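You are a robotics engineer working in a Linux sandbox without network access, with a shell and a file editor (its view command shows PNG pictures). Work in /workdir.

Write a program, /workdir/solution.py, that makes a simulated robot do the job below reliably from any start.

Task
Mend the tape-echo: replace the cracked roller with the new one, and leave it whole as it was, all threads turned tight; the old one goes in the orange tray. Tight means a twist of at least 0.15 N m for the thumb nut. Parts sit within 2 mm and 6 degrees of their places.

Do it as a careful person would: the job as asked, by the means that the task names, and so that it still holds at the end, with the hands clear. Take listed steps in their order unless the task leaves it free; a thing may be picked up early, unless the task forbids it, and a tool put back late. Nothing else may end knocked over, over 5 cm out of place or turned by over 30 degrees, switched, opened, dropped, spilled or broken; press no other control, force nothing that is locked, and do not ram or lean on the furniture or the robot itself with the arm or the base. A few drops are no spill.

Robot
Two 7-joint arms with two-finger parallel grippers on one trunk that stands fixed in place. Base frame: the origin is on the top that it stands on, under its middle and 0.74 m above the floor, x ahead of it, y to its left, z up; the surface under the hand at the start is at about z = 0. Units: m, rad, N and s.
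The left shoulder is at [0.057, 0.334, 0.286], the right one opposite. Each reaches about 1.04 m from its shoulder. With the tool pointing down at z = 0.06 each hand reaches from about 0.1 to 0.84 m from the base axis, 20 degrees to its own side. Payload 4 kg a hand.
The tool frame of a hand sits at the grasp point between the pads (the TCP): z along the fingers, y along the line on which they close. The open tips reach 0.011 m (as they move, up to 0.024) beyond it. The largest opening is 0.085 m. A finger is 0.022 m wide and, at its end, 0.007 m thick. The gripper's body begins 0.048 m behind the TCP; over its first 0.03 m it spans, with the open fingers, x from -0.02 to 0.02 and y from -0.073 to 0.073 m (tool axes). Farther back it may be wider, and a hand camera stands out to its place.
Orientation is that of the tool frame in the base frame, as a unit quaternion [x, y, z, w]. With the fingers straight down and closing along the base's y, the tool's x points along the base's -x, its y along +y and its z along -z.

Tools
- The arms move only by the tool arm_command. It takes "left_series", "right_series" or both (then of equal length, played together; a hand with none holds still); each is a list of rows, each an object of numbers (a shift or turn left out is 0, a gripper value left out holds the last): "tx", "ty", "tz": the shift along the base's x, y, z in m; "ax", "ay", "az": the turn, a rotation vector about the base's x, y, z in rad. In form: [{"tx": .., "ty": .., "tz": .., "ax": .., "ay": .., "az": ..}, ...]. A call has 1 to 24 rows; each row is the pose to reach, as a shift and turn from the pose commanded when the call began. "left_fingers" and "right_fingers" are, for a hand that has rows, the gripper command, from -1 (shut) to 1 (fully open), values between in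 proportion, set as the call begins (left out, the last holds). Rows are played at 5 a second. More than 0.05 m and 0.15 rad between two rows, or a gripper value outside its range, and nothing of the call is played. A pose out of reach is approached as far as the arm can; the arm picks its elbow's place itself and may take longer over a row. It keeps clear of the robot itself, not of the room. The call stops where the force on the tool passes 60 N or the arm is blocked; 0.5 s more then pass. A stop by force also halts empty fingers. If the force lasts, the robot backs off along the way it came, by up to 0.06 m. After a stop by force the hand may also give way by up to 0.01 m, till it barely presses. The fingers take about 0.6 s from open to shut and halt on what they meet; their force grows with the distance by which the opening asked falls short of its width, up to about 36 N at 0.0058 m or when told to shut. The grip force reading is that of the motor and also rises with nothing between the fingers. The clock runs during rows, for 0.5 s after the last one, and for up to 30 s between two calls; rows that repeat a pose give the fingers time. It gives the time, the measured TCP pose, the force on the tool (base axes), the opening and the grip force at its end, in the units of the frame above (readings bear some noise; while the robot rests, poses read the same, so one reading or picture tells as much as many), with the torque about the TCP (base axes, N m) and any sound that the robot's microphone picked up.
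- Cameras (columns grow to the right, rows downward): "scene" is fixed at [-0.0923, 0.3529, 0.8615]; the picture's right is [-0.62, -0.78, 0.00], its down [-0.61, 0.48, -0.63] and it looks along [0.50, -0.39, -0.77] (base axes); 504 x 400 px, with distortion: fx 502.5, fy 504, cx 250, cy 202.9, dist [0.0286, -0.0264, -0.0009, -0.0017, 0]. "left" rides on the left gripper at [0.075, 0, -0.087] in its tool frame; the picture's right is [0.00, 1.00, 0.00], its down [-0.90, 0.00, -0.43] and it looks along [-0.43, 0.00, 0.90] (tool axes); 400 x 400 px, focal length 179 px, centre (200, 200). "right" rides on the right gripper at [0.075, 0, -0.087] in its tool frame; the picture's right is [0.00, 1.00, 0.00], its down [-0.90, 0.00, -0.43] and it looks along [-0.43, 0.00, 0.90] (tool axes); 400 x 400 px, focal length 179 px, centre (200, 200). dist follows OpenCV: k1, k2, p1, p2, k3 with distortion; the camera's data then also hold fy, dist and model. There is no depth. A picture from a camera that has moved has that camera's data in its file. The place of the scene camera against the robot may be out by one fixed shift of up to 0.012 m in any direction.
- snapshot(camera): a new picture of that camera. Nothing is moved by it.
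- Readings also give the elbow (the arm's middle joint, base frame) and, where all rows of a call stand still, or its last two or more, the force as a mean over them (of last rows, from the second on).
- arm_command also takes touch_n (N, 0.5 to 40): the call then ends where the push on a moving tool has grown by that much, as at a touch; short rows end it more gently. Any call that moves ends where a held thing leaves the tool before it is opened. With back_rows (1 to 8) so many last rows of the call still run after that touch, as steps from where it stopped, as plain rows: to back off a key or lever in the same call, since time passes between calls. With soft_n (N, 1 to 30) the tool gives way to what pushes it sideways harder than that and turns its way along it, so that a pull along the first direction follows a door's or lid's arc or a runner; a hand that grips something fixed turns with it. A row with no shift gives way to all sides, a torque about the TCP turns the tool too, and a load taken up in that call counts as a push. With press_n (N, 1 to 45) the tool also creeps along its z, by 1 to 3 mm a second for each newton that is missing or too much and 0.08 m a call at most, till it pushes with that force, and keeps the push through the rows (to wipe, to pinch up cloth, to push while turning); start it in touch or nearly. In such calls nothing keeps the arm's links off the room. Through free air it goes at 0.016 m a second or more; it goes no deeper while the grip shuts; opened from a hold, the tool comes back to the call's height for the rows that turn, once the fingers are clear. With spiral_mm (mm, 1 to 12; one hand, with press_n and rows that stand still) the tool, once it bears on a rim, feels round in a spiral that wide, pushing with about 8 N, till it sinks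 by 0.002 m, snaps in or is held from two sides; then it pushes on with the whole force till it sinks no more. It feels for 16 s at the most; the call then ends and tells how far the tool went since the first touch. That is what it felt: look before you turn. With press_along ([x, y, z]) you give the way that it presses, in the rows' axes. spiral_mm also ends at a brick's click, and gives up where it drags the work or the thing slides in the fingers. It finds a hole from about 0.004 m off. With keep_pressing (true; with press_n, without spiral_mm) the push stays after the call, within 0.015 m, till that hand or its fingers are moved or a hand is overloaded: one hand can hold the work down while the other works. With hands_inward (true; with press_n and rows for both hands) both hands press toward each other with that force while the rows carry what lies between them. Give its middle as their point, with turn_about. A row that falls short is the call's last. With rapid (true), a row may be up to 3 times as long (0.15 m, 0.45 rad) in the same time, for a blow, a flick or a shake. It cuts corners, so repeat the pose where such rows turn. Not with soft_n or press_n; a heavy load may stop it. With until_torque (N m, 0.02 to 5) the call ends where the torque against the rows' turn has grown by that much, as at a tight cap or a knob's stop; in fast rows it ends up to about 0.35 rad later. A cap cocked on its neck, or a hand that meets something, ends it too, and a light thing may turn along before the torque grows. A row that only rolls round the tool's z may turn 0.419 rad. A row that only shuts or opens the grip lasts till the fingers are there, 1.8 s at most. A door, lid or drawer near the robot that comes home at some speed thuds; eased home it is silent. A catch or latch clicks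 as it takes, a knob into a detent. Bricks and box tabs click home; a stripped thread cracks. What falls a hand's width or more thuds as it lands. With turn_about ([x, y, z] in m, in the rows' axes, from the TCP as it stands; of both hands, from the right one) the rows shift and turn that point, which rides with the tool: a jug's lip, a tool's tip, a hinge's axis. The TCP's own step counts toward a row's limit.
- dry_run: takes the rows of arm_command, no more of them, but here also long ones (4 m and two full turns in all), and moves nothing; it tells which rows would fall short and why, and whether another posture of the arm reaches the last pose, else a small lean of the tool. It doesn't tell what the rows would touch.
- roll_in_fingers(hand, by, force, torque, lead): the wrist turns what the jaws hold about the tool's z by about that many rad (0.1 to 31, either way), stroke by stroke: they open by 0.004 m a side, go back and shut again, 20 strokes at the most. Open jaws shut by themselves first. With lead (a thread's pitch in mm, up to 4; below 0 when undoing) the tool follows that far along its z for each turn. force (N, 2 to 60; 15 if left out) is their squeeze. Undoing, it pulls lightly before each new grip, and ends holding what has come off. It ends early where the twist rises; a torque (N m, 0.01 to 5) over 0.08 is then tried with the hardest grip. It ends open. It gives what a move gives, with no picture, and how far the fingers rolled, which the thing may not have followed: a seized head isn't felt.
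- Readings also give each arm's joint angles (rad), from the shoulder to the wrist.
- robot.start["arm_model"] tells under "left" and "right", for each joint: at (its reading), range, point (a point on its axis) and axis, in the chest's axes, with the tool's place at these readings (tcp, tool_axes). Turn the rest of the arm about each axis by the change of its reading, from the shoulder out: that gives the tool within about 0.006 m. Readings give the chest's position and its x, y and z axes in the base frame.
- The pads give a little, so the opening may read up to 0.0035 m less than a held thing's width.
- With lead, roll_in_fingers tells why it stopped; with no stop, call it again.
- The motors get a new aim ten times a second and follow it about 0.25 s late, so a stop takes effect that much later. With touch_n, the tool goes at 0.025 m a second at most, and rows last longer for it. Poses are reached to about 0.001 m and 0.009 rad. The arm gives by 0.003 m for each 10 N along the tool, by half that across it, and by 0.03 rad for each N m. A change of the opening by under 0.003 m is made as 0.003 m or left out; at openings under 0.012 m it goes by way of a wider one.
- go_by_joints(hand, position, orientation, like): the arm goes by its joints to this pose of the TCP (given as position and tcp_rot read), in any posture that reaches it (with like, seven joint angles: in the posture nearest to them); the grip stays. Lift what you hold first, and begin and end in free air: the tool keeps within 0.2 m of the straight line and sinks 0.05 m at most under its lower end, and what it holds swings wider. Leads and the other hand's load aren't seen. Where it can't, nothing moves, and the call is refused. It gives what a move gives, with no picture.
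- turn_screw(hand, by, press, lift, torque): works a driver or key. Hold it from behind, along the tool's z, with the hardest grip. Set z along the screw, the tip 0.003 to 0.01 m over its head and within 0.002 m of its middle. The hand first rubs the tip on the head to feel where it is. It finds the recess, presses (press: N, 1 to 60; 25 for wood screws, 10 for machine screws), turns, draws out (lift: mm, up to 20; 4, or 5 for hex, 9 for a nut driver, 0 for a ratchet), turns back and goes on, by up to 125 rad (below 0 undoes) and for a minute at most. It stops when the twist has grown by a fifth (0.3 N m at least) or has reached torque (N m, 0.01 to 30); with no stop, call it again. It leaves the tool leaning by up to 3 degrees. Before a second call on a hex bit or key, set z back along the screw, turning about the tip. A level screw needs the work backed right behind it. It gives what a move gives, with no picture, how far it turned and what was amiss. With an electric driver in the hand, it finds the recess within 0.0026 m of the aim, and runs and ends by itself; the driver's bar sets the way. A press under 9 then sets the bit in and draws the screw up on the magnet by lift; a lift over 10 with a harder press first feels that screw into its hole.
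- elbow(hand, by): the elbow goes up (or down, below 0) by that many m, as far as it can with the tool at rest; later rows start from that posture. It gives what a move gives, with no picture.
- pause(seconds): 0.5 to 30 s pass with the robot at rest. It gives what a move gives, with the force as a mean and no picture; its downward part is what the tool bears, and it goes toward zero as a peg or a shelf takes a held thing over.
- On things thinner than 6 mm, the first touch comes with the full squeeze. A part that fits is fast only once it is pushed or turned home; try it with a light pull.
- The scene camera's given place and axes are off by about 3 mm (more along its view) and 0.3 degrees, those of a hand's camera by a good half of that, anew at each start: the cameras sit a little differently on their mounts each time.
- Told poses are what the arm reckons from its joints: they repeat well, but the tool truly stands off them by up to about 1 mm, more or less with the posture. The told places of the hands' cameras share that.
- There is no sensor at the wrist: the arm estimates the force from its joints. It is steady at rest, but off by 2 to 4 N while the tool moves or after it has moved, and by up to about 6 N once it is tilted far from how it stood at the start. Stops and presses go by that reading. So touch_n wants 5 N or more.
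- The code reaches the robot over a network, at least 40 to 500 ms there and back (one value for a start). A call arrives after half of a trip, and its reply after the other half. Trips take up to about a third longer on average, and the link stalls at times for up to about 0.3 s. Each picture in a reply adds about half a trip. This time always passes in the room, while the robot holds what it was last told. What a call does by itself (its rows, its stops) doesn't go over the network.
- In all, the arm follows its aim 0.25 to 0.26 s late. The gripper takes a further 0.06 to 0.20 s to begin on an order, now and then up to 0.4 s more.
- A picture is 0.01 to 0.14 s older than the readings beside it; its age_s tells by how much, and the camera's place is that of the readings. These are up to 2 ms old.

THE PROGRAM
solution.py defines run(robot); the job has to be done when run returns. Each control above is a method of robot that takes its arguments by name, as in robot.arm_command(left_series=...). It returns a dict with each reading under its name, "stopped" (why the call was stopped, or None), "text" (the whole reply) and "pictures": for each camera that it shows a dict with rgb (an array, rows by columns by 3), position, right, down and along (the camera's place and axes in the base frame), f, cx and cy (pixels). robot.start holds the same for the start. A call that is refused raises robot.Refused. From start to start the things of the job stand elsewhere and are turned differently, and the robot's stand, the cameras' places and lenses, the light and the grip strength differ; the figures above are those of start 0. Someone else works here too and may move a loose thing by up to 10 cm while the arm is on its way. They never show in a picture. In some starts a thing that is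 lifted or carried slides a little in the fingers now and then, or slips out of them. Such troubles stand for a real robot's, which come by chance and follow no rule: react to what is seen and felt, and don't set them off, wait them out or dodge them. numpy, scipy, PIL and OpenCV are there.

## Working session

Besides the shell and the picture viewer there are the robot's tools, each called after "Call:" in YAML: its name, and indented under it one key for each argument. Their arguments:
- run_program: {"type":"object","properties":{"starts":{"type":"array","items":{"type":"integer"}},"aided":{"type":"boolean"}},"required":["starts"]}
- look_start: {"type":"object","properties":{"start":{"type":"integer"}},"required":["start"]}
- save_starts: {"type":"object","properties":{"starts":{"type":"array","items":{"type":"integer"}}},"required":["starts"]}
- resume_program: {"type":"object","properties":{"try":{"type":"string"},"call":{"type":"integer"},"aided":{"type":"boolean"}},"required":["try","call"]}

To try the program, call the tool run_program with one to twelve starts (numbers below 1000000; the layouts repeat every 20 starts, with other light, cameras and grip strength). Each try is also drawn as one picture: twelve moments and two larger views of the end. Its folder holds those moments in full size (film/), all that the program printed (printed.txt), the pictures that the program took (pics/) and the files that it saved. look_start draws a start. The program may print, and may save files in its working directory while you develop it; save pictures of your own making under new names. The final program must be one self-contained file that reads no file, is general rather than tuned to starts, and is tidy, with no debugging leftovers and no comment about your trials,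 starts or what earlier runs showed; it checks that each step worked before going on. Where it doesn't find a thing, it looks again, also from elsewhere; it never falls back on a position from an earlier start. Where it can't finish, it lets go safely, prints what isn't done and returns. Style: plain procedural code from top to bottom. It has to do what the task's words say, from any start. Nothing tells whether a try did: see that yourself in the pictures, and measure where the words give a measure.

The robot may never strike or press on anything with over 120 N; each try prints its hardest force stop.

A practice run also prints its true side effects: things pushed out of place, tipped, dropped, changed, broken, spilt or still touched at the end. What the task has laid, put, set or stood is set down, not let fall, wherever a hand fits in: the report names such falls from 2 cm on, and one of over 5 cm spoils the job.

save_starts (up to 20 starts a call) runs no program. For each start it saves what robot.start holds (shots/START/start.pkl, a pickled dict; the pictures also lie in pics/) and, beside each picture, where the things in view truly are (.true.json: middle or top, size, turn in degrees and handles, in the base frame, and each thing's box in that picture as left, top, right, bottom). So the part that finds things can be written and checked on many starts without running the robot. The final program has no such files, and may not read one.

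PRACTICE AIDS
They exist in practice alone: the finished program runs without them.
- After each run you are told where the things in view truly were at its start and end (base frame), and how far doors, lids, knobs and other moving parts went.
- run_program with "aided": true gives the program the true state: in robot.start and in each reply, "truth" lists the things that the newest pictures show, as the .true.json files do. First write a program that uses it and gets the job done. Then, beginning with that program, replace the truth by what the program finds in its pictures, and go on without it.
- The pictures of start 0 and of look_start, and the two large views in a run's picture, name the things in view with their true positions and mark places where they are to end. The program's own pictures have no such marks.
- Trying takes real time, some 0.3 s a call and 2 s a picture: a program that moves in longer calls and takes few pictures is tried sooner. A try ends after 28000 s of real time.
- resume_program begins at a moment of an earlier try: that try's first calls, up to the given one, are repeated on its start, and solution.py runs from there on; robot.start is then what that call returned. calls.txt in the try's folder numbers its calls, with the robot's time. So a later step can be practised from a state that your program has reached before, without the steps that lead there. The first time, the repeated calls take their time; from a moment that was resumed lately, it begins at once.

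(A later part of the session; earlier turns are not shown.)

```bash
cd /workdir && sed -n 330,700p core.py
```

```text
def edges(shades, cell):
    """Each point's edge as a vector at twice its angle, of a length that levels off at 1."""
    gx, gy = np.gradient(cv2.GaussianBlur(shades, (0, 0), 0.0005 / cell), cell * 1000, axis=(0, 1))
    xx, yy, xy = (gx * gx).mean(2), (gy * gy).mean(2), (gx * gy).mean(2)
    strength = np.sqrt(xx + yy) + 1e-6
    return np.dstack([xx - yy, 2 * xy]) / (strength * (strength + 0.1))[..., None]


def shifted(image, by):
    matrix = np.array([[1, 0, -by[1]], [0, 1, -by[0]]], float)
    return cv2.warpAffine(image, matrix, image.shape[::-1], borderMode=cv2.BORDER_REPLICATE)


def ring_colour(shades, inner, outer, cell):
    """Brightness, redness and yellowness (all as logarithms) of a ring round each point."""
    radius = np.linalg.norm(grid((0, 0), outer, cell), axis=2)
    ring = np.float32((radius >= inner) & (radius <= outer))
    red, green, blue = np.moveaxis(cv2.filter2D(shades, -1, ring / ring.sum()), -1, 0)
    return (red + green + blue) / 3, red - green, green - blue


def coloured_like(part, shades, cell):
    radius = part['width'] / 2
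    light, red, yellow = ring_colour(shades, 0.65 * radius, 0.88 * radius, cell)
    _, _, hub_yellow = ring_colour(shades, 0.28 * radius, 0.45 * radius, cell)
    grey = (red > -0.1) & (red < 0.26) & (yellow < 0.36)
    return {
        'nut': grey & (light > 3.9) & (hub_yellow < yellow + 0.15),
        'cap': red - yellow > 0.4,
        'spacer': (red > 0.18) & (yellow - red > 0.25),
        'new roller': grey & (hub_yellow > yellow + 0.15),
        'old roller': (red > 0.24) & (hub_yellow > yellow + 0.1),
    }[part['kind']]


def round_scores(picture, part, xy, floor, cell):
    """How well the part would fit the picture with its middle at each point: outline, ring and colour."""
    shades = np.log(from_above(picture, xy, floor + part['height']) + 8)
    top, foot = edges(shades, cell), edges(np.log(from_above(picture, xy, floor + part['hem']) + 8), cell)
    to_camera = picture['position'][:2] - xy
    outline = ring = 0
    for angle in np.arange(32) * np.pi / 16:
        out, radial = turned(angle)[:, 0], np.float32(turned(2 * angle)[:, 0])
        rim = out * part['width'] / 2 / cell
        outline += np.maximum(shifted(top @ radial, rim), (to_camera @ out > 0) * shifted(foot @ radial, rim)) / 32
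        if part['ring']:
            ring += shifted(top @ radial, out * part['ring'] / cell) / 32
    score = (2 * outline + ring) / 3 if part['ring'] else outline
    return score * coloured_like(part, shades, cell)


def see_round(picture, name, near, floor, half):
    part, wide = PARTS[name], half > 0.05
    cell = 0.001 if wide else 0.0004
    xy = grid(near, half + part['width'] / 2, cell)
    score = round_scores(picture, part, xy, floor, cell)
    score *= (np.abs(xy - near[:2]).max(2) <= half) & (floor_at(xy, name) == floor)
    top, eye = floor + part['height'], picture['position']
    if wide:
        score *= in_view(picture, xy, top)
    for block in blocks(name, 'tray') + job['shunned']:
        if block[3] > floor + 0.005 and (wide or not in_seat(name, near)):
            score *= gap_to(block, xy) > 0.004
            if wide:
                score *= gap_to(block, xy + (eye[:2] - xy) * max(block[3] - top, 0) / (eye[2] - top)) > 0
    best = np.unravel_index(score.argmax(), score.shape)
    if score[best] > 0.25:
        return score[best], np.array([*xy[best], floor, 0.0])


def see(picture, name, near, half):
    """The place of a thing within half of near, or None."""
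    if name == 'tray':
        return see_tray(picture, near, half)
    if name == 'cover' and name in job['doubtful']:
        return see_askew(picture, near, half + 0.02)
    floors = np.unique(floor_at(grid(near, half, 0.005), name))
    if name == 'cover':
        found = [see_cover(picture, near, floor, half) for floor in floors]
        found = [hit for hit in found if hit and floor_at(hit[1][:2], name) == hit[1][2]]
    else:
        found = [hit for floor in floors if (hit := see_round(picture, name, near, floor, half))]
    if found:
        # A thing also fits, nearly as well, a little farther off on a floor below its own.
        score, place = max(found, key=lambda hit: hit[0])
        rivals = [hit[1] for hit in found if hit[0] > 0.7 * score and apart(hit[1], place) < 0.03]
        return max(rivals, key=lambda rival: rival[2])


def scan(picture, name):
    """The place of a thing anywhere in the picture, or None."""
    height = picture['position'][2]
    middle = picture['position'][:2] + 0.2 * height * turned(heading(picture))[:, 0]
    return see(picture, name, middle, 0.65 * height)


# ---------------------------------------------------------------- moving

def reading(what):
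    return job['reading'][f"{job['hand']}_{what}"]


def measured():
    """The TCP's position and yaw; the wrist's joint tells which full turn the yaw is in."""
    x, y, _, _ = reading('tcp_rot')
    roughly = SIDE[job['hand']] * (2.0 - reading('joint angles')[6])
    return np.append(reading('position'), nearest_turn(2 * np.arctan2(-x, y), roughly, 2 * np.pi))


def measured_lean():
    x, y, z = Rotation.from_quat(reading('tcp_rot')).apply([0, 0, -1])
    return np.array([-y, x]) / np.sinc(np.arccos(min(z, 1)) / np.pi)


def aim():
    return job['aim'][job['hand']]


def holds(name, slack=0.005):
    return PARTS[name]['width'] - slack < reading('finger_gap') < 1.15 * PARTS[name]['width']


def move(goal, opening=None, step=0.045, wait=0, **options):
    """Go straight to [x, y, z, yaw], upright unless a lean follows. Returns why the move was stopped, if it was."""
    goal, lean = np.array(goal[:4]), np.append(goal[4:], [0, 0])[:2] - measured_lean()
    hand, change = job['hand'], goal - aim()
    if abs(change[3]) > 0.5:
        options['rapid'] = True
    if abs(change[3]) > 0.5 or not change.any():
        lean *= 0
    whole = np.r_[change[:3], lean, change[3]]
    turn = 0.41 if 'rapid' in options else 0.14
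    count = int(np.ceil(max(np.linalg.norm(whole[:3]) / step, np.linalg.norm(whole[3:]) / turn, 1)))
    count = min(count, 24 - wait)
    shares = [0] * wait + [(i + 1) / count for i in range(count)]
    options[hand + '_series'] = [dict(zip(('tx', 'ty', 'tz', 'ax', 'ay', 'az'), (whole * s).tolist())) for s in shares]
    if opening is not None:
        options[hand + '_fingers'] = min(2 * opening / WIDE - 1, 1)
    job['reading'] = job['robot'].arm_command(**options)

    # Rows count from the commanded pose, which is not told: keep an estimate of it.
    stopped, miss = job['reading']['stopped'], measured() - goal
    job['aim'][hand] = goal + miss * (1 if stopped or np.linalg.norm(miss[:3]) > 0.003 else 0.25)
    if job['held'] and not holds(job['held']):
        name, job['held'] = job['held'], None
        job['places'][name] = np.array([*aim()[:2], floor_at(aim()[:2], name), aim()[3]])
        raise Mishap(f'the {name} slipped out of the fingers')
    if 'touch_n' not in options and 'press_n' not in options and (stopped or np.linalg.norm(miss[:3]) > 0.012):
        raise Mishap(f'the arm did not get there ({stopped or "out of reach"})')
    return stopped


def at_height(z):
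    return np.array([*aim()[:2], z, aim()[3]])


def fingers(opening):
    move(aim(), opening, wait=1)


def feel(goal, force, step=0.004, due_below=np.inf):
    """Go slowly till the tool meets something, and make sure of an early touch. Returns the height reached."""
    for _ in range(3):
        move(goal, step=step, touch_n=force)
        if measured()[2] < due_below:
            break
    return measured()[2]


def clear_height(xy):
    """The lowest height at which the hand and what it holds pass over everything on the way to xy."""
    name = job['held']
    if name in (None, 'cover'):
        return 0.158 if name else 0.15
    way = np.linspace(aim()[:2], xy[:2], 60)
    tops = [block[3] for block in blocks(name) if gap_to(block, way).min() < 0.03]
    return max(tops + [BOARD]) + 0.012 + PARTS[name]['grip']


def travel(xy, z, yaw, opening=None):
    if apart(xy, aim()) > 0.012 or abs(yaw - aim()[3]) > 0.1:
        high = max(clear_height(xy), z)
        if aim()[2] < high - 0.003:
            move(at_height(high))
        move([*xy[:2], high, yaw], opening)
        if high == z:
            return
    if job['held'] or z > aim()[2] - 0.005:
        move([*xy[:2], z, yaw], opening)
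    elif move([*xy[:2], z, yaw], opening, step=0.01, touch_n=15):
        job['failed grips'].append(np.array([*xy[:2], z, yaw]))
        raise Mishap('the hand met something on its way down')


def park():
    side = SIDE[job['hand']]
    move(at_height(max(aim()[2], 0.25)))
    move([0.36, side * 0.25, 0.34, 0])
    move([0.38, side * 0.52, 0.36, side * 1.1])


def change_hands():
    park()
    job['hand'] = 'left' if job['hand'] == 'right' else 'right'
    move([0.33, SIDE[job['hand']] * 0.17, 0.3, 0])


# ---------------------------------------------------------------- finding, taking and laying

def close_in(name, place):
    """Hover over a thing till two looks in a row agree on its place. None if it is not there."""
    part = PARTS[name]
    hover = part['height'] + {'cover': 0.062, 'tray': 0.1}.get(name, 0.045)
    opening = None if job['held'] else opening_for(name) + (0.011 if name == 'cover' else 0.004)
    for looks in range(5):
        travel(place, place[2] + hover, place[3], opening)
        seen = see(look(), name, place, 0.04 if name == 'tray' else 0.018)
        if seen is None:
            return None
        seen[3] = nearest_turn(seen[3], place[3], np.pi) if name == 'cover' else place[3]
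        if looks and np.linalg.norm(seen[:3] - place[:3]) < (0.004 if name == 'tray' else 0.002):
            return (seen + place) / 2
        place = seen


def with_yaw(name, place, last):
    """The place, with the yaw to take the thing by."""
    if name == 'tray':
        yaw = job['echo'][2]
    elif name == 'cover':
        yaw = nearest_turn(nearest_turn(place[3], last[3], np.pi), SIDE[job['hand']] * 1.4, 2 * np.pi)
    elif in_seat(name, place):
        yaw = job['seats'][name][3]
    else:
        yaw = roomiest_yaw(name, place, 0 if last is None else last[3])
    return np.append(place[:3], yaw)


def lookouts(near):
    posts = [on_echo((x, y)) for x in (0.13, -0.01) for y in (0, 0.15, -0.15, 0.3, -0.3)]
    posts.sort(key=lambda post: apart(post, near))
    above = np.array([min(near[0] + 0.04, on_echo((0.13, 0))[0]), near[1]])
    return [above] + posts[:3] + [above] + posts[3:]


def locate(name):
    """Find a thing and hover over it, looking round from several places if it is not where it was."""
    last = job['places'].get(name)
    for source in lookouts(on_echo((0.1, 0))) if last is None else [last] + lookouts(last):
        place = source
        if len(source) == 2:
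            travel(within_reach(source, 0.17, job['hand']), 0.17, 0, None if job['held'] else WIDE)
            place = scan(look(), name)
            if place is None:
                continue
        if not reaches(place, job['hand']):
            other = 'left' if job['hand'] == 'right' else 'right'
            if job['held'] or not reaches(place, other):
                continue
            change_hands()
        place = close_in(name, with_yaw(name, place, last))
        if place is not None:
            job['places'][name] = place
            return place
    raise Mishap(f'the {name} was not found')


def grip(name, place):
    point = place[:3] + [0, 0, PARTS[name]['grip']]
    move([*(point + 0.02 * axes_of(place)[:, 2]), *place[3:]], opening_for(name))
    leeway = np.clip(PARTS[name]['height'] - 0.004, 0.003, 0.008) if name in job['doubtful'] else 0.003
    down = feel([*point, *place[3:]], 10) < point[2] + leeway
    if down:
        fingers(0)
    if not (down and holds(name, slack=0.0016)):
        job['failed grips'].append(place)
        raise Mishap(f'the fingers missed the {name}' if down else f'the fingers met something over the {name}')


def stroke_ends():
    """The least and the greatest yaw of a stroke at a nut."""
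    return np.sort(STROKE * SIDE[job['hand']])


def note_nut(name, height):
    """A nut's seat is as high as the nut stands on its thread."""
    xy, height = on_echo(STUDS[name]), np.clip(height, NUT_SEAT, THREAD_START)
    job['seats'][name] = job['places'][name] = np.array([*xy, height, job['echo'][2]])


def swing(name, yaw):
    """Turn the open hand round a nut on its stud."""
    move([*aim()[:2], job['seats'][name][2] + NUT['grip'], yaw], opening_for(name), wait=2)


def stroke(name, yaw):
    """Grip a nut on its stud and turn it to this yaw, following the thread."""
    rise = PITCH * (yaw - aim()[3]) / (2 * np.pi)
    move([*aim()[:2], aim()[2] + rise, yaw], 0, wait=2)
    if not holds(name):
        raise Mishap(f'the fingers lost their hold on the {name}')
    note_nut(name, job['seats'][name][2] + rise)


def comes_off():
    """A light pull on the gripped nut: does it follow?"""
    start = aim()
    if not move(at_height(start[2] + 0.005), step=0.002, touch_n=8) or measured()[2] > start[2] + 0.003:
        return True
    move(start)
    return False


def unscrew(name, place):
    low, high = stroke_ends()
    travel(place, 0.15, low)
    grip(name, np.append(place[:3], low))
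    for strokes in range(13):
        if job['seats'][name][2] > THREAD_START - 0.0003 and comes_off():
            return
        if strokes:
            swing(name, low)
        stroke(name, high)
    raise Trouble(f'the {name} does not come off')


def pick(name):
    """Find a part and lift it; a nut on its stud is unscrewed for that."""
    place = locate(name)
    if name in STUDS and in_seat(name, place):
        unscrew(name, place)
    else:
        grip(name, place)
    job['held'] = name
    move(at_height(aim()[2] + 0.028 + 0.1 * np.linalg.norm(place[4:])), step=0.01)


def release(place):
    name, job['held'] = job['held'], None
    job['places'][name] = place
    fingers(opening_for(name))
    move(at_height(aim()[2] + 0.03))


def lay(spot):
    """Set the held part down on a spot and let go of it."""
    name = job['held']
    level = spot[2] + PARTS[name]['grip']
    highest = level + (0.02 if name == 'cover' else 0.009)  # it may have slid down in the fingers
    travel(spot, highest + 0.009, spot[3])
    if feel([*spot[:2], level - 0.008, spot[3]], 7, due_below=highest) > highest:
        job['shunned'].append(block_of(name, spot))
        raise Mishap(f'something is in the way under the {name}')
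    release(spot)


def lay_aside(name):
    lay(free_spot(name, {job['hand'], job['worker']}))


def fetch(name):
    """Get a part into the working hand; what only the other hand reaches is passed over."""
    pick(name)
    if job['hand'] != job['worker']:
        lay_aside(name)
        change_hands()
        pick(name)


def upturned(name):
```

```bash
cd /workdir && sed -n 700,1100p core.py
```

```text
def upturned(name):
    """Pinch the very top of a nut: is that its narrow hub?"""
    place = locate(name)
    feel([*place[:2], place[2] + NUT['grip'] + 0.008, place[3]], 10)
    fingers(0)
    gap = reading('finger_gap')
    fingers(opening_for(name))
    return 0.008 < gap < 0.018


def leaning(spot, height, tilt, on_pad):
    """The hand's pose, leaning by tilt, that has a point of the pads at a height over the spot."""
    pose = np.array([*spot[:2], spot[2] + height, spot[3], *(tilt * turned(spot[3])[:, 1])])
    pose[:3] += axes_of(pose) @ [-on_pad[0], 0, TIPS - 0.001 - on_pad[1]]
    return pose


def turn_over(name):
    """On top of the cover, stand the held, upturned nut on its rim and then on its hub."""
    side = SIDE[job['hand']]
    spot = np.array([*on_echo((COVER_AT[0], -side * 0.03)), NUT_SEAT, side * np.pi / 3])
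    lay(spot)
    for before, after, on_pad in QUARTER_TURNS:
        move(leaning(spot, before + 0.02, LEAN_BACK, on_pad), opening_for(name))
        feel(leaning(spot, before, LEAN_BACK, on_pad), 7)
        fingers(0)
        if not holds(name):
            raise Mishap(f'the fingers missed the {name}')
        job['held'] = name
        move(leaning(spot, 0.03, LEAN_BACK, on_pad), step=0.01)
        move(leaning(spot, 0.03, LEAN_OVER, on_pad))
        feel(leaning(spot, after - 0.002, LEAN_OVER, on_pad), 7)
        job['held'] = None
        fingers(opening_for(name))
        move(leaning(spot, 0.045, LEAN_OVER, on_pad))
        move(leaning(spot, 0.045, LEAN_BACK, on_pad))
    move(at_height(NUT_SEAT + 0.06))


def set_right(name):
    """After a mishap: lay the part level on a free spot, and turn a nut that has come to lie upturned."""
    place = locate(name)
    if name == 'cover':
        lies_well = np.hypot(*place[4:]) < 0.08 and abs(place[2] - floor_at(place[:2], name)) < 0.004
    else:
        lies_well = in_seat(name, place)
    if not lies_well:
        fetch(name)
        lay_aside(name)
    job['doubtful'].remove(name)
    if name in STUDS and not lies_well and upturned(name):
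        fetch(name)
        turn_over(name)


def bring(name, deliver):
    """Pick a part up wherever it lies and deliver it."""
    try:
        if name in job['doubtful']:
            set_right(name)
        fetch(name)
        deliver(name)
    except Mishap:
        job['doubtful'].add(name)
        raise


def recover():
    """Get clear, and put down a part that is still held so that it is gripped afresh."""
    if not job['held'] and reading('finger_force') > 5:
        fingers(reading('finger_gap') + 0.012)
    move(at_height(max(aim()[2], clear_height(aim()))), step=0.02)
    if job['held']:
        lay_aside(job['held'])


# ---------------------------------------------------------------- the steps of the job

def spread_arms():
    """Bring both arms, in a plain posture, to where their cameras overlook the table."""
    for hand, side in SIDE.items():
        job['hand'] = hand
        job['aim'][hand] = measured()
        joints = reading('joint angles')
        if abs(joints[0]) > 1.5 or joints[6] < 0:
            move([0.38, side * max(0.28, side * aim()[1]), 0.40, aim()[3]])
            job['reading'] = job['robot'].go_by_joints(hand=hand, position=[0.38, side * 0.25, 0.40],
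                                                       orientation=[0, 1, 0, 0], like=UNTANGLED)
            job['aim'][hand] = measured()
    for hand, side in SIDE.items():
        job['hand'] = hand
        move([0.33, side * 0.17, 0.32, 0], WIDE)


def find_echo():
    """Find the echo by its cover, and the tray and the new roller beside it."""
    for x, y, z in [(0.33, 0.17, 0.32), (0.40, 0.15, 0.38), (0.34, 0.3, 0.34)]:
        pictures = []
        for hand, side in SIDE.items():
            job['hand'] = hand
            move([x, side * y, z, 0])
            pictures.append(look())
        hits = [see_cover(picture, picture['position'] + (0.07, 0, 0), COVER_SEAT, 0.24) for picture in pictures]
        if any(hits):
            break
    else:
        raise Mishap('the echo was not found')
    cover = max(filter(None, hits), key=lambda hit: hit[0])[1]
    set_echo(cover)
    job['places']['cover'] = cover
    for name in ('tray', 'new roller'):
        for picture in pictures:
            place = scan(picture, name)
            if place is not None:
                job['places'].setdefault(name, place)
    job['worker'] = 'left' if cover[1] > 0 else 'right'
    job['hand'] = 'right' if cover[1] > 0 else 'left'
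    park()
    job['hand'] = job['worker']
    calibrate()


def calibrate():
    """Look at the cover from three sides: that tells where it is, and how the camera really sits."""
    hand, cover = job['hand'], job['places']['cover']
    z = COVER_SEAT + PARTS['cover']['height']
    pictures = []
    for quarter in (2, 1, 0):
        travel(cover, 0.16, job['echo'][2] + SIDE[hand] * quarter * np.pi / 2, WIDE)
        pictures.append(look())
    error = np.zeros(3)
    for _ in range(3):
        middles, angles, scales, matches = zip(*[fit_stripes(corrected(p, error), cover, z, 0.015) for p in pictures])
        if min(matches) < 0.7:
            raise Mishap('the cover cannot be made out from close by')
        system = np.vstack([np.hstack([np.eye(2), -turned(heading(p))]) for p in pictures])
        solution = np.linalg.lstsq(system, np.ravel(middles), rcond=None)[0]
        error += [*solution[2:], (pictures[0]['position'][2] - z) * (2 / (scales[0] + scales[2]) - 1)]
    job['camera error'][hand] = error
    note_seats(np.array([*solution[:2], COVER_SEAT, np.mean(angles)]))
    for name in STUDS:
        note_nut(name, NUT_SEAT)


def note_seats(cover):
    """From the place of the seated cover, work out where every part belongs."""
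    set_echo(cover)
    seats, angle = job['seats'], job['echo'][2]
    seats['cover'] = job['places']['cover'] = np.append(cover[:3], angle + SIDE[job['worker']] * np.pi / 2)
    for name, stud in STUDS.items():
        seats[name] = np.array([*on_echo(stud), THREAD_START, angle])
    for name, floor in STACK.items():
        seats[name] = job['places'][name] = np.array([*on_echo(SPINDLE), floor, angle + SPINDLE_YAW])
    seats['new roller'] = seats['old roller']


def measure_again():
    cover = close_in('cover', job['seats']['cover'])
    if cover is None:
        raise Mishap('the cover is not on the echo')
    note_seats(cover)


def put_in_tray(name):
    tray = locate('tray')
    lay(np.append([*tray[:2], tray[2] + 0.004], tray[3]))
    if apart(locate(name), locate('tray')) > 0.035:
        raise Mishap(f'the {name} is not in the tray')


def lower_onto_pin(name, seat, force):
    """Bring the held part down over its pin, feeling for the hole if it lands on the pin's end."""
    part = PARTS[name]
    level = seat[2] + part['grip']
    travel(seat, level + part['lead'] + 0.01, seat[3])
    if feel([*seat[:2], level - 0.008, seat[3]], force) > level + 0.0015:
        move(aim(), press_n=9, spiral_mm=5)
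    if measured()[2] > level + part['lead'] - 0.002:
        raise Mishap(f'the {name} does not go onto its pin')


def check_seated(name):
    seat = np.append(measured()[:2], job['seats'][name][2:])
    release(seat)
    place = close_in(name, seat)
    if place is None or place[2] != seat[2] or apart(place, seat) > 0.005:
        raise Mishap(f'the {name} is not in its seat')
    job['places'][name] = place


def check_down(name):
    """Touch the top of a seated part with the shut fingers: its height tells that it is right down."""
    top = job['seats'][name][2] + PARTS[name]['height'] + TIPS
    move(at_height(top + 0.02))
    fingers(0)
    rise = feel(at_height(top - 0.008), 7, due_below=top + 0.0025) - top
    move(at_height(top + 0.02))
    if abs(rise) > 0.0025:
        if name in STUDS:
            note_nut(name, NUT_SEAT + rise)
        raise Mishap(f'the {name} is not right down')


def put_on_spindle(name):
    lower_onto_pin(name, job['seats'][name], 13)
    check_seated(name)


def press_cap_on(name):
    seat = job['seats'][name]
    level = seat[2] + PARTS[name]['grip']
    travel(seat, level + 0.014, seat[3])
    feel([*seat[:2], level - 0.012, seat[3]], 20, step=0.002)
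    if 'snap' not in job['reading']['text']:
        move(aim(), press_n=20, spiral_mm=5)
    if 'snap' not in job['reading']['text']:
        raise Mishap('the cap did not snap home')
    check_seated(name)


def wriggle(shift):
    """Shift the held cover along its length and turn it to and fro, pressing lightly, for its holes to find the studs."""
    hand, (x, y) = job['hand'], shift * turned(aim()[3])[:, 0]
    turns = np.radians(np.interp(np.arange(1, 18), [0, 4, 12, 16], [0, 2.4, -2.4, 0]))
    rows = [{'tx': x, 'ty': y, 'az': turn} for turn in turns.tolist()]
    job['reading'] = job['robot'].arm_command(press_n=6, **{hand + '_series': rows})
    job['aim'][hand] = np.array([aim()[0] + x, aim()[1] + y, measured()[2] - 0.002, aim()[3]])


def put_cover_on(name):
    seat, part = job['seats'][name], PARTS[name]
    level = seat[2] + part['grip']
    travel(seat, level + part['lead'] + 0.012, seat[3])
    for shift in (0, 0.0015, -0.003, 0.0045, -0.006, 0.003):
        if feel(at_height(level - 0.008), 7) < level + part['lead'] / 2:
            break
        wriggle(shift)
    else:
        raise Mishap('the cover does not go over the studs')
    check_seated(name)
    check_down(name)


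def start_nut(name):
    low, high = stroke_ends()
    lower_onto_pin(name, np.append(job['seats'][name][:3], high), 7)
    move(at_height(aim()[2] - 0.0015))
    job['held'] = None
    note_nut(name, THREAD_START)
    stroke(name, low)
    move(at_height(aim()[2] + 0.001))
    if comes_off():
        job['held'] = name
        note_nut(name, THREAD_START)
        raise Mishap(f'the {name} did not catch its thread')


def tighten(name):
    low, high = stroke_ends()
    for _ in range(10):
        to_go = (job['seats'][name][2] - NUT_SEAT) / PITCH * 2 * np.pi
        if to_go > 0.5:
            swing(name, high)
            stroke(name, max(low, high - to_go))
    swing(name, (low + high) / 2)
    for _ in range(3):
        job['reading'] = job['robot'].roll_in_fingers(hand=job['hand'], by=10, torque=TIGHT, lead=PITCH * 1000)
        job['aim'][job['hand']] = measured()
        if 'torque asked' in (job['reading']['stopped'] or ''):
            return
    raise Mishap(f'the {name} does not get tight')


def screw_on(name):
    start_nut(name)
    tighten(name)
    check_down(name)


def hands_clear():
    if job['held']:
        feel(at_height(0.02), 7, step=0.02)
        job['held'] = None
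    fingers(reading('finger_gap') + 0.012)
    park()


STEPS = [
    ('spread the arms', spread_arms),
    ('find the echo', find_echo),
    ('take the left nut off', bring, 'left nut', lay_aside),
    ('take the right nut off', bring, 'right nut', lay_aside),
    ('measure the echo again', measure_again),
    ('take the cover off', bring, 'cover', lay_aside),
    ('take the cap off', bring, 'cap', lay_aside),
    ('take the spacer off', bring, 'spacer', lay_aside),
    ('put the cracked roller in the tray', bring, 'old roller', put_in_tray),
    ('put the new roller on', bring, 'new roller', put_on_spindle),
    ('put the spacer back', bring, 'spacer', put_on_spindle),
    ('press the cap on', bring, 'cap', press_cap_on),
    ('put the cover back', bring, 'cover', put_cover_on),
    ('screw the left nut on', bring, 'left nut', screw_on),
    ('screw the right nut on', bring, 'right nut', screw_on),
]


def persist(step, arguments):
    """Do a step; after a mishap, get clear and begin it again."""
    for attempt in range(9):
        try:
            if attempt:
                recover()
            return step(*arguments)
        except Mishap as mishap:
            print(f'Mishap: {mishap}.')
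    raise Trouble('too many attempts went wrong')


def run(robot):
    job.clear()
    job.update({'robot': robot, 'reading': robot.start, 'hand': 'left', 'held': None, 'aim': {}, 'places': {},
                'seats': {}, 'shunned': [], 'failed grips': [], 'doubtful': set(),
                'camera error': {hand: np.zeros(3) for hand in SIDE}})
    for index, (_, step, *arguments) in enumerate(STEPS):
        try:
            persist(step, arguments)
        except (Trouble, robot.Refused) as trouble:
            print(f'Stopped: {trouble}. Not done:', ', '.join(rest[0] for rest in STEPS[index:]) + '.')
            break
    else:
        print('The echo is mended.')
    try:
        hands_clear()
    except (Mishap, robot.Refused) as trouble:
        print(f'The hand could not be drawn back: {trouble}.')
```

Call:
run_program:
  starts: [112,113,114,115,116,117,118,119,120,121]

```text
start 112: the program ran to its end; ended at 719 s after 366 calls; force stops 0; side effects: none; picture: runs/022_start112/film.png
truly, at the start (base frame, m): new roller middle [0.42, 0.232, 0.015], turned -36.0 degrees; head cover middle [0.313, 0.07, 0.079], turned -90.0 degrees; thumb nut middle [0.313, 0.152, 0.105], turned -90.0 degrees; thumb nut middle [0.313, -0.012, 0.105], turned -90.0 degrees; orange tray top [0.42, -0.155, 0.013], turned -90.0 degrees; echo blend knob middle [0.384, 0.0, 0.067], turned to 0.0 degrees (shut -135.0, open 135.0); echo speed knob middle [0.384, 0.07, 0.067], turned to 0.0 degrees (shut -135.0, open 135.0); leaflet middle [0.607, 0.072, 0.133], turned -92.0 degrees; scrap tray middle [0.42, -0.155, 0.021], turned -90.0 degrees; echo repeats knob middle [0.384, 0.14, 0.067], turned to 0.0 degrees (shut -135.0, open 135.0); tape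 echo middle [0.325, 0.07, 0.06], turned -90.0 degrees; green parts board middle [0.335, 0.07, 0.005], turned -90.0 degrees
truly, at the end (base frame, m): head cover middle [0.313, 0.069, 0.079], turned -90.0 degrees; thumb nut middle [0.313, 0.152, 0.105], turned -27.0 degrees; thumb nut middle [0.313, -0.012, 0.105], turned -31.0 degrees; cracked roller middle [0.42, -0.155, 0.019], turned -63.0 degrees; orange tray top [0.42, -0.156, 0.013], turned -90.0 degrees
truly, parts that move: echo blend knob turns from -135 (shut) to 135 (open) degrees: 0 at the start, 0 to 0 on the way, -0 at the end; echo speed knob turns from -135 (shut) to 135 (open) degrees: 0 at the start, 0 to 0 on the way, -0 at the end; echo repeats knob turns from -135 (shut) to 135 (open) degrees: 0 at the start, 0 to 0 on the way, -0 at the end
Mishap: the cover slipped out of the fingers.
Mishap: the cap did not snap home.
The echo is mended.

start 113: the program ran to its end; ended at 766 s after 342 calls; force stops 0; side effects: none; picture: runs/022_start113/film.png
truly, at the start (base frame, m): new roller middle [0.419, 0.155, 0.015], turned -47.0 degrees; head cover middle [0.263, 0.02, 0.079], turned -90.0 degrees; thumb nut middle [0.263, 0.102, 0.105], turned -90.0 degrees; thumb nut middle [0.263, -0.062, 0.105], turned -90.0 degrees; orange tray top [0.37, -0.205, 0.013], turned -90.0 degrees; echo blend knob middle [0.334, -0.05, 0.067], turned to 0.0 degrees (shut -135.0, open 135.0); leaflet middle [0.557, -0.003, 0.133], turned -89.0 degrees; echo repeats knob middle [0.334, 0.09, 0.067], turned to 0.0 degrees (shut -135.0, open 135.0); echo speed knob middle [0.334, 0.02, 0.067], turned to 0.0 degrees (shut -135.0, open 135.0); scrap tray middle [0.37, -0.205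, 0.021], turned -90.0 degrees; tape echo middle [0.275, 0.02, 0.06], turned -90.0 degrees; green parts board middle [0.285, 0.02, 0.005], turned -90.0 degrees; drum tension gauge middle [0.81, 0.21, 0.112], turned -90.0 degrees
truly, at the end (base frame, m): head cover middle [0.262, 0.02, 0.079], turned -90.0 degrees; thumb nut middle [0.261, 0.102, 0.105], turned -36.0 degrees; thumb nut middle [0.262, -0.062, 0.105], turned -28.0 degrees; cracked roller middle [0.372, -0.206, 0.019], turned -63.0 degrees; orange tray top [0.37, -0.206, 0.013], turned -90.0 degrees
truly, parts that move: echo blend knob turns from -135 (shut) to 135 (open) degrees: 0 at the start, 0 to 0 on the way, -0 at the end; echo repeats knob turns from -135 (shut) to 135 (open) degrees: 0 at the start, 0 to 0 on the way, -0 at the end; echo speed knob turns from -135 (shut) to 135 (open) degrees: 0 at the start, 0 to 0 on the way, -0 at the end
Mishap: the spacer slipped out of the fingers.
The echo is mended.

start 114: the program ran to its end; ended at 1202 s after 796 calls; force stops 0; side effects: none; picture: runs/022_start114/film.png
truly, at the start (base frame, m): new roller middle [0.443, 0.119, 0.015], turned 93.0 degrees; head cover middle [0.313, 0.07, 0.079], turned -90.0 degrees; thumb nut middle [0.313, 0.152, 0.105], turned -90.0 degrees; thumb nut middle [0.313, -0.012, 0.105], turned -90.0 degrees; orange tray top [0.42, -0.155, 0.013], turned -90.0 degrees; echo blend knob middle [0.384, 0.0, 0.067], turned to 0.0 degrees (shut -135.0, open 135.0); scrap tray middle [0.42, -0.155, 0.021], turned -90.0 degrees; echo repeats knob middle [0.384, 0.14, 0.067], turned to 0.0 degrees (shut -135.0, open 135.0); leaflet middle [0.611, 0.124, 0.133], turned -91.0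 degrees; echo speed knob middle [0.384, 0.07, 0.067], turned to 0.0 degrees (shut -135.0, open 135.0); tape echo middle [0.325, 0.07, 0.06], turned -90.0 degrees; green parts board middle [0.335, 0.07, 0.005], turned -90.0 degrees
truly, at the end (base frame, m): head cover middle [0.312, 0.069, 0.079], turned -90.0 degrees; thumb nut middle [0.313, -0.012, 0.105], turned -30.0 degrees; cracked roller middle [0.425, -0.155, 0.019], turned -65.0 degrees; orange tray top [0.42, -0.155, 0.013], turned -90.0 degrees
truly, parts that move: echo blend knob turns from -135 (shut) to 135 (open) degrees: 0 at the start, 0 to 0 on the way, -0 at the end; echo repeats knob turns from -135 (shut) to 135 (open) degrees: 0 at the start, 0 to 0 on the way, -0 at the end; echo speed knob turns from -135 (shut) to 135 (open) degrees: 0 at the start, 0 to 0 on the way, -0 at the end
Mishap: the tray was not found.
Mishap: the tray was not found.
Mishap: the tray was not found.
Mishap: the tray was not found.
Mishap: the tray was not found.
Mishap: the tray was not found.
The echo is mended.

start 115: the program ran to its end; ended at 675 s after 323 calls; force stops 0; side effects: none; picture: runs/022_start115/film.png
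truly, at the start (base frame, m): new roller middle [0.426, 0.215, 0.015], turned -46.0 degrees; head cover middle [0.263, 0.02, 0.079], turned -90.0 degrees; thumb nut middle [0.263, 0.102, 0.105], turned -90.0 degrees; thumb nut middle [0.263, -0.062, 0.105], turned -90.0 degrees; orange tray top [0.37, -0.205, 0.013], turned -90.0 degrees; echo repeats knob middle [0.334, 0.09, 0.067], turned to 0.0 degrees (shut -135.0, open 135.0); echo speed knob middle [0.334, 0.02, 0.067], turned to 0.0 degrees (shut -135.0, open 135.0); leaflet middle [0.555, 0.02, 0.133], turned -90.0 degrees; echo blend knob middle [0.334, -0.05, 0.067], turned to 0.0 degrees (shut -135.0, open 135.0); scrap tray middle [0.37, -0.205, 0.021], turned -90.0 degrees; tape echo middle [0.275, 0.02, 0.06], turned -90.0 degrees; green parts board middle [0.285, 0.02, 0.005], turned -90.0 degrees
truly, at the end (base frame, m): head cover middle [0.264, 0.019, 0.079], turned -90.0 degrees; thumb nut middle [0.264, 0.102, 0.105], turned -41.0 degrees; thumb nut middle [0.263, -0.062, 0.105], turned -44.0 degrees; cracked roller middle [0.375, -0.205, 0.019], turned -63.0 degrees; orange tray top [0.371, -0.207, 0.013], turned -90.0 degrees
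truly, parts that move: echo repeats knob turns from -135 (shut) to 135 (open) degrees: 0 at the start, 0 to 0 on the way, -0 at the end; echo speed knob turns from -135 (shut) to 135 (open) degrees: 0 at the start, 0 to 0 on the way, -0 at the end; echo blend knob turns from -135 (shut) to 135 (open) degrees: 0 at the start, 0 to 0 on the way, -0 at the end
The echo is mended.

start 116: the program ran to its end; ended at 696 s after 318 calls; force stops 0; side effects: none; picture: runs/022_start116/film.png
truly, at the start (base frame, m): new roller middle [0.47, 0.164, 0.015], turned 60.0 degrees; head cover middle [0.313, -0.03, 0.079], turned -90.0 degrees; thumb nut middle [0.313, 0.052, 0.105], turned -90.0 degrees; thumb nut middle [0.313, -0.112, 0.105], turned -90.0 degrees; orange tray top [0.42, -0.255, 0.013], turned -90.0 degrees; echo blend knob middle [0.384, -0.1, 0.067], turned to 0.0 degrees (shut -135.0, open 135.0); echo repeats knob middle [0.384, 0.04, 0.067], turned to 0.0 degrees (shut -135.0, open 135.0); echo speed knob middle [0.384, -0.03, 0.067], turned to 0.0 degrees (shut -135.0, open 135.0); scrap tray middle [0.42, -0.255, 0.021], turned -90.0 degrees; tape echo middle [0.325, -0.03, 0.06], turned -90.0 degrees; leaflet middle [0.609, -0.044, 0.133], turned -89.0 degrees; green parts board middle [0.335, -0.03, 0.005], turned -90.0 degrees
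truly, at the end (base frame, m): new roller middle [0.303, -0.076, 0.07], turned 33.0 degrees; head cover middle [0.31, -0.03, 0.079], turned -90.0 degrees; thumb nut middle [0.312, 0.051, 0.105], turned -32.0 degrees; thumb nut middle [0.31, -0.113, 0.105], turned -36.0 degrees; cracked roller middle [0.419, -0.255, 0.019], turned -63.0 degrees; orange tray top [0.42, -0.255, 0.013], turned -90.0 degrees; scrap tray middle [0.42, -0.255, 0.021], turned -90.0 degrees
truly, parts that move: echo blend knob turns from -135 (shut) to 135 (open) degrees: 0 at the start, 0 to 0 on the way, -0 at the end; echo repeats knob turns from -135 (shut) to 135 (open) degrees: 0 at the start, 0 to 0 on the way, -0 at the end; echo speed knob turns from -135 (shut) to 135 (open) degrees: 0 at the start, 0 to 0 on the way, -0 at the end
The echo is mended.

start 117: the program ran to its end; ended at 691 s after 318 calls; force stops 0; side effects: none; picture: runs/022_start117/film.png
truly, at the start (base frame, m): new roller middle [0.394, 0.237, 0.015], turned 108.0 degrees; head cover middle [0.313, 0.07, 0.079], turned -90.0 degrees; thumb nut middle [0.313, 0.152, 0.105], turned -90.0 degrees; thumb nut middle [0.313, -0.012, 0.105], turned -90.0 degrees; orange tray top [0.42, -0.155, 0.013], turned -90.0 degrees; echo blend knob middle [0.384, 0.0, 0.067], turned to 0.0 degrees (shut -135.0, open 135.0); echo repeats knob middle [0.384, 0.14, 0.067], turned to 0.0 degrees (shut -135.0, open 135.0); scrap tray middle [0.42, -0.155, 0.021], turned -90.0 degrees; echo speed knob middle [0.384, 0.07, 0.067], turned to 0.0 degrees (shut -135.0, open 135.0); leaflet middle [0.609, 0.103, 0.133], turned -90.0 degrees; tape echo middle [0.325, 0.07, 0.06], turned -90.0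 degrees; green parts board middle [0.335, 0.07, 0.005], turned -90.0 degrees
truly, at the end (base frame, m): head cover middle [0.313, 0.069, 0.079], turned -90.0 degrees; thumb nut middle [0.313, 0.151, 0.105], turned -32.0 degrees; thumb nut middle [0.313, -0.013, 0.105], turned -35.0 degrees; cracked roller middle [0.419, -0.156, 0.019], turned -78.0 degrees; orange tray top [0.421, -0.156, 0.013], turned -90.0 degrees
truly, parts that move: echo blend knob turns from -135 (shut) to 135 (open) degrees: 0 at the start, 0 to 0 on the way, 0 at the end; echo repeats knob turns from -135 (shut) to 135 (open) degrees: 0 at the start, 0 to 0 on the way, 0 at the end; echo speed knob turns from -135 (shut) to 135 (open) degrees: 0 at the start, 0 to 0 on the way, 0 at the end
The echo is mended.

start 118: the program ran to its end; ended at 716 s after 315 calls; force stops 0; side effects: none; picture: runs/022_start118/film.png
truly, at the start (base frame, m): new roller middle [0.372, 0.218, 0.015], turned -13.0 degrees; head cover middle [0.313, 0.02, 0.079], turned -90.0 degrees; thumb nut middle [0.313, 0.102, 0.105], turned -90.0 degrees; thumb nut middle [0.313, -0.062, 0.105], turned -90.0 degrees; orange tray top [0.42, -0.205, 0.013], turned -90.0 degrees; echo blend knob middle [0.384, -0.05, 0.067], turned to 0.0 degrees (shut -135.0, open 135.0); echo speed knob middle [0.384, 0.02, 0.067], turned to 0.0 degrees (shut -135.0, open 135.0); tape echo middle [0.325, 0.02, 0.06], turned -90.0 degrees; echo repeats knob middle [0.384, 0.09, 0.067], turned to 0.0 degrees (shut -135.0, open 135.0); scrap tray middle [0.42, -0.205, 0.021], turned -90.0 degrees; green parts board middle [0.335, 0.02, 0.005], turned -90.0 degrees; leaflet middle [0.61, -0.017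, 0.133], turned -90.0 degrees
truly, at the end (base frame, m): head cover middle [0.312, 0.019, 0.079], turned -89.0 degrees; thumb nut middle [0.311, 0.102, 0.105], turned -36.0 degrees; thumb nut middle [0.312, -0.062, 0.105], turned -36.0 degrees; cracked roller middle [0.422, -0.205, 0.019], turned -63.0 degrees; orange tray top [0.42, -0.205, 0.013], turned -90.0 degrees; label feeder middle [0.156, 0.69, 0.038], turned -90.0 degrees
truly, parts that move: echo blend knob turns from -135 (shut) to 135 (open) degrees: 0 at the start, 0 to 0 on the way, -0 at the end; echo speed knob turns from -135 (shut) to 135 (open) degrees: 0 at the start, 0 to 0 on the way, -0 at the end; echo repeats knob turns from -135 (shut) to 135 (open) degrees: 0 at the start, 0 to 0 on the way, -0 at the end
The echo is mended.

start 119: the program ran to its end; ended at 699 s after 316 calls; force stops 0; side effects: none; picture: runs/022_start119/film.png
truly, at the start (base frame, m): new roller middle [0.407, 0.22, 0.015], turned -170.0 degrees; head cover middle [0.313, 0.02, 0.079], turned -90.0 degrees; thumb nut middle [0.313, 0.102, 0.105], turned -90.0 degrees; thumb nut middle [0.313, -0.062, 0.105], turned -90.0 degrees; orange tray top [0.42, -0.205, 0.013], turned -90.0 degrees; echo blend knob middle [0.384, -0.05, 0.067], turned to 0.0 degrees (shut -135.0, open 135.0); echo repeats knob middle [0.384, 0.09, 0.067], turned to 0.0 degrees (shut -135.0, open 135.0); echo speed knob middle [0.384, 0.02, 0.067], turned to 0.0 degrees (shut -135.0, open 135.0); scrap tray middle [0.42, -0.205, 0.021], turned -90.0 degrees; leaflet middle [0.609, 0.046, 0.133], turned -87.0 degrees; tape echo middle [0.325, 0.02, 0.06], turned -90.0 degrees; green parts board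 middle [0.335, 0.02, 0.005], turned -90.0 degrees
truly, at the end (base frame, m): head cover middle [0.313, 0.019, 0.079], turned -90.0 degrees; thumb nut middle [0.312, 0.102, 0.105], turned -31.0 degrees; thumb nut middle [0.313, -0.062, 0.105], turned -41.0 degrees; cracked roller middle [0.422, -0.205, 0.019], turned -63.0 degrees; orange tray top [0.42, -0.206, 0.013], turned -90.0 degrees
truly, parts that move: echo blend knob turns from -135 (shut) to 135 (open) degrees: 0 at the start, 0 to 0 on the way, -0 at the end; echo repeats knob turns from -135 (shut) to 135 (open) degrees: 0 at the start, 0 to 0 on the way, -0 at the end; echo speed knob turns from -135 (shut) to 135 (open) degrees: 0 at the start, 0 to 0 on the way, -0 at the end
The echo is mended.

start 120: the program ran to its end; ended at 665 s after 328 calls; force stops 0; side effects: none; picture: runs/022_start120/film.png
truly, at the start (base frame, m): new roller middle [0.368, 0.181, 0.015], turned -14.0 degrees; head cover middle [0.263, 0.02, 0.079], turned -90.0 degrees; thumb nut middle [0.263, 0.102, 0.105], turned -90.0 degrees; thumb nut middle [0.263, -0.062, 0.105], turned -90.0 degrees; orange tray top [0.37, -0.205, 0.013], turned -90.0 degrees; echo repeats knob middle [0.334, 0.09, 0.067], turned to 0.0 degrees (shut -135.0, open 135.0); echo speed knob middle [0.334, 0.02, 0.067], turned to 0.0 degrees (shut -135.0, open 135.0); echo blend knob middle [0.334, -0.05, 0.067], turned to 0.0 degrees (shut -135.0, open 135.0); leaflet middle [0.554, -0.048, 0.133], turned -88.0 degrees; tape echo middle [0.275, 0.02, 0.06], turned -90.0 degrees; scrap tray middle [0.37, -0.205, 0.021], turned -90.0 degrees; green parts board middle [0.285, 0.02, 0.005], turned -90.0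 degrees
truly, at the end (base frame, m): head cover middle [0.262, 0.019, 0.079], turned -90.0 degrees; thumb nut middle [0.261, 0.102, 0.105], turned -33.0 degrees; thumb nut middle [0.262, -0.062, 0.105], turned -29.0 degrees; cracked roller middle [0.369, -0.204, 0.019], turned -75.0 degrees; orange tray top [0.37, -0.206, 0.013], turned -90.0 degrees
truly, parts that move: echo repeats knob turns from -135 (shut) to 135 (open) degrees: 0 at the start, 0 to 0 on the way, -0 at the end; echo speed knob turns from -135 (shut) to 135 (open) degrees: 0 at the start, 0 to 0 on the way, -0 at the end; echo blend knob turns from -135 (shut) to 135 (open) degrees: 0 at the start, 0 to 0 on the way, -0 at the end
Mishap: the cover slipped out of the fingers.
The echo is mended.

start 121: the program ran to its end; ended at 733 s after 317 calls; force stops 0; side effects: none; picture: runs/022_start121/film.png
truly, at the start (base frame, m): new roller middle [0.404, 0.07, 0.015], turned -63.0 degrees; head cover middle [0.263, -0.03, 0.079], turned -90.0 degrees; thumb nut middle [0.263, 0.052, 0.105], turned -90.0 degrees; thumb nut middle [0.263, -0.112, 0.105], turned -90.0 degrees; orange tray top [0.37, -0.255, 0.013], turned -90.0 degrees; echo repeats knob middle [0.334, 0.04, 0.067], turned to 0.0 degrees (shut -135.0, open 135.0); echo speed knob middle [0.334, -0.03, 0.067], turned to 0.0 degrees (shut -135.0, open 135.0); scrap tray middle [0.37, -0.255, 0.021], turned -90.0 degrees; echo blend knob middle [0.334, -0.1, 0.067], turned to 0.0 degrees (shut -135.0, open 135.0); tape echo middle [0.275, -0.03, 0.06], turned -90.0 degrees; leaflet middle [0.562, -0.04, 0.133], turned -92.0 degrees; green parts board middle [0.285, -0.03, 0.005], turned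 -90.0 degrees
truly, at the end (base frame, m): new roller middle [0.255, -0.076, 0.07], turned -90.0 degrees; head cover middle [0.261, -0.03, 0.079], turned -90.0 degrees; thumb nut middle [0.262, 0.051, 0.105], turned -35.0 degrees; thumb nut middle [0.261, -0.113, 0.105], turned -41.0 degrees; cracked roller middle [0.369, -0.254, 0.019], turned -63.0 degrees; orange tray top [0.37, -0.255, 0.013], turned -90.0 degrees; scrap tray middle [0.37, -0.255, 0.021], turned -90.0 degrees; label feeder middle [0.106, 0.64, 0.038], turned -90.0 degrees; address label middle [0.063, 0.64, 0.075], turned -90.0 degrees
truly, parts that move: echo repeats knob turns from -135 (shut) to 135 (open) degrees: 0 at the start, 0 to 0 on the way, -0 at the end; echo speed knob turns from -135 (shut) to 135 (open) degrees: 0 at the start, 0 to 0 on the way, -0 at the end; echo blend knob turns from -135 (shut) to 135 (open) degrees: 0 at the start, 0 to 0 on the way, -0 at the end
The echo is mended.
```

```bash
cd /workdir && cat lg.sh && ls runs | tail -25 && cat runs/021_start54/printed.txt | tail -40
```

```text
#!/bin/bash
# lg.sh RUN from to
awk -v a="$2" -v b="$3" '/^===/{p=($2>=a && $2<=b)} p' runs/$1/log.txt | sed "s/|[0-9]*\]/]/; s/arm_ //; s/'[a-z]*_fingers'/f/; s/'rapid': True/R/; s/half=[0-9.]* //; s/the commanded pose is now the measured one/CMD=MEAS/; s/, /,/g" | cut -c1-${4:-260}
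020_start45
020_start46
020_start48
020_start51
020_start56
021_start41
021_start42
021_start46
021_start51
021_start52
021_start53
021_start54
021_start55
021_start57
021_start58
022_start112
022_start113
022_start114
022_start115
022_start116
022_start117
022_start118
022_start119
022_start120
022_start121
Mishap: the left nut slipped out of the fingers.
Mishap: the right nut slipped out of the fingers.
Mishap: the cover slipped out of the fingers.
Mishap: the cover slipped out of the fingers.
Mishap: the cap slipped out of the fingers.
Mishap: the spacer slipped out of the fingers.
Mishap: the old roller slipped out of the fingers.
Mishap: the new roller slipped out of the fingers.
Mishap: the spacer slipped out of the fingers.
Mishap: the cap slipped out of the fingers.
Mishap: the right nut slipped out of the fingers.
Mishap: the fingers met something over the right nut.
Mishap: the right nut does not go onto its pin.
Mishap: the right nut slipped out of the fingers.
Mishap: the right nut was not found.
GAVE UP screw the right nut on
Stopped: lost. Not done: screw the right nut on.
calls 574 clock 1028.4
```

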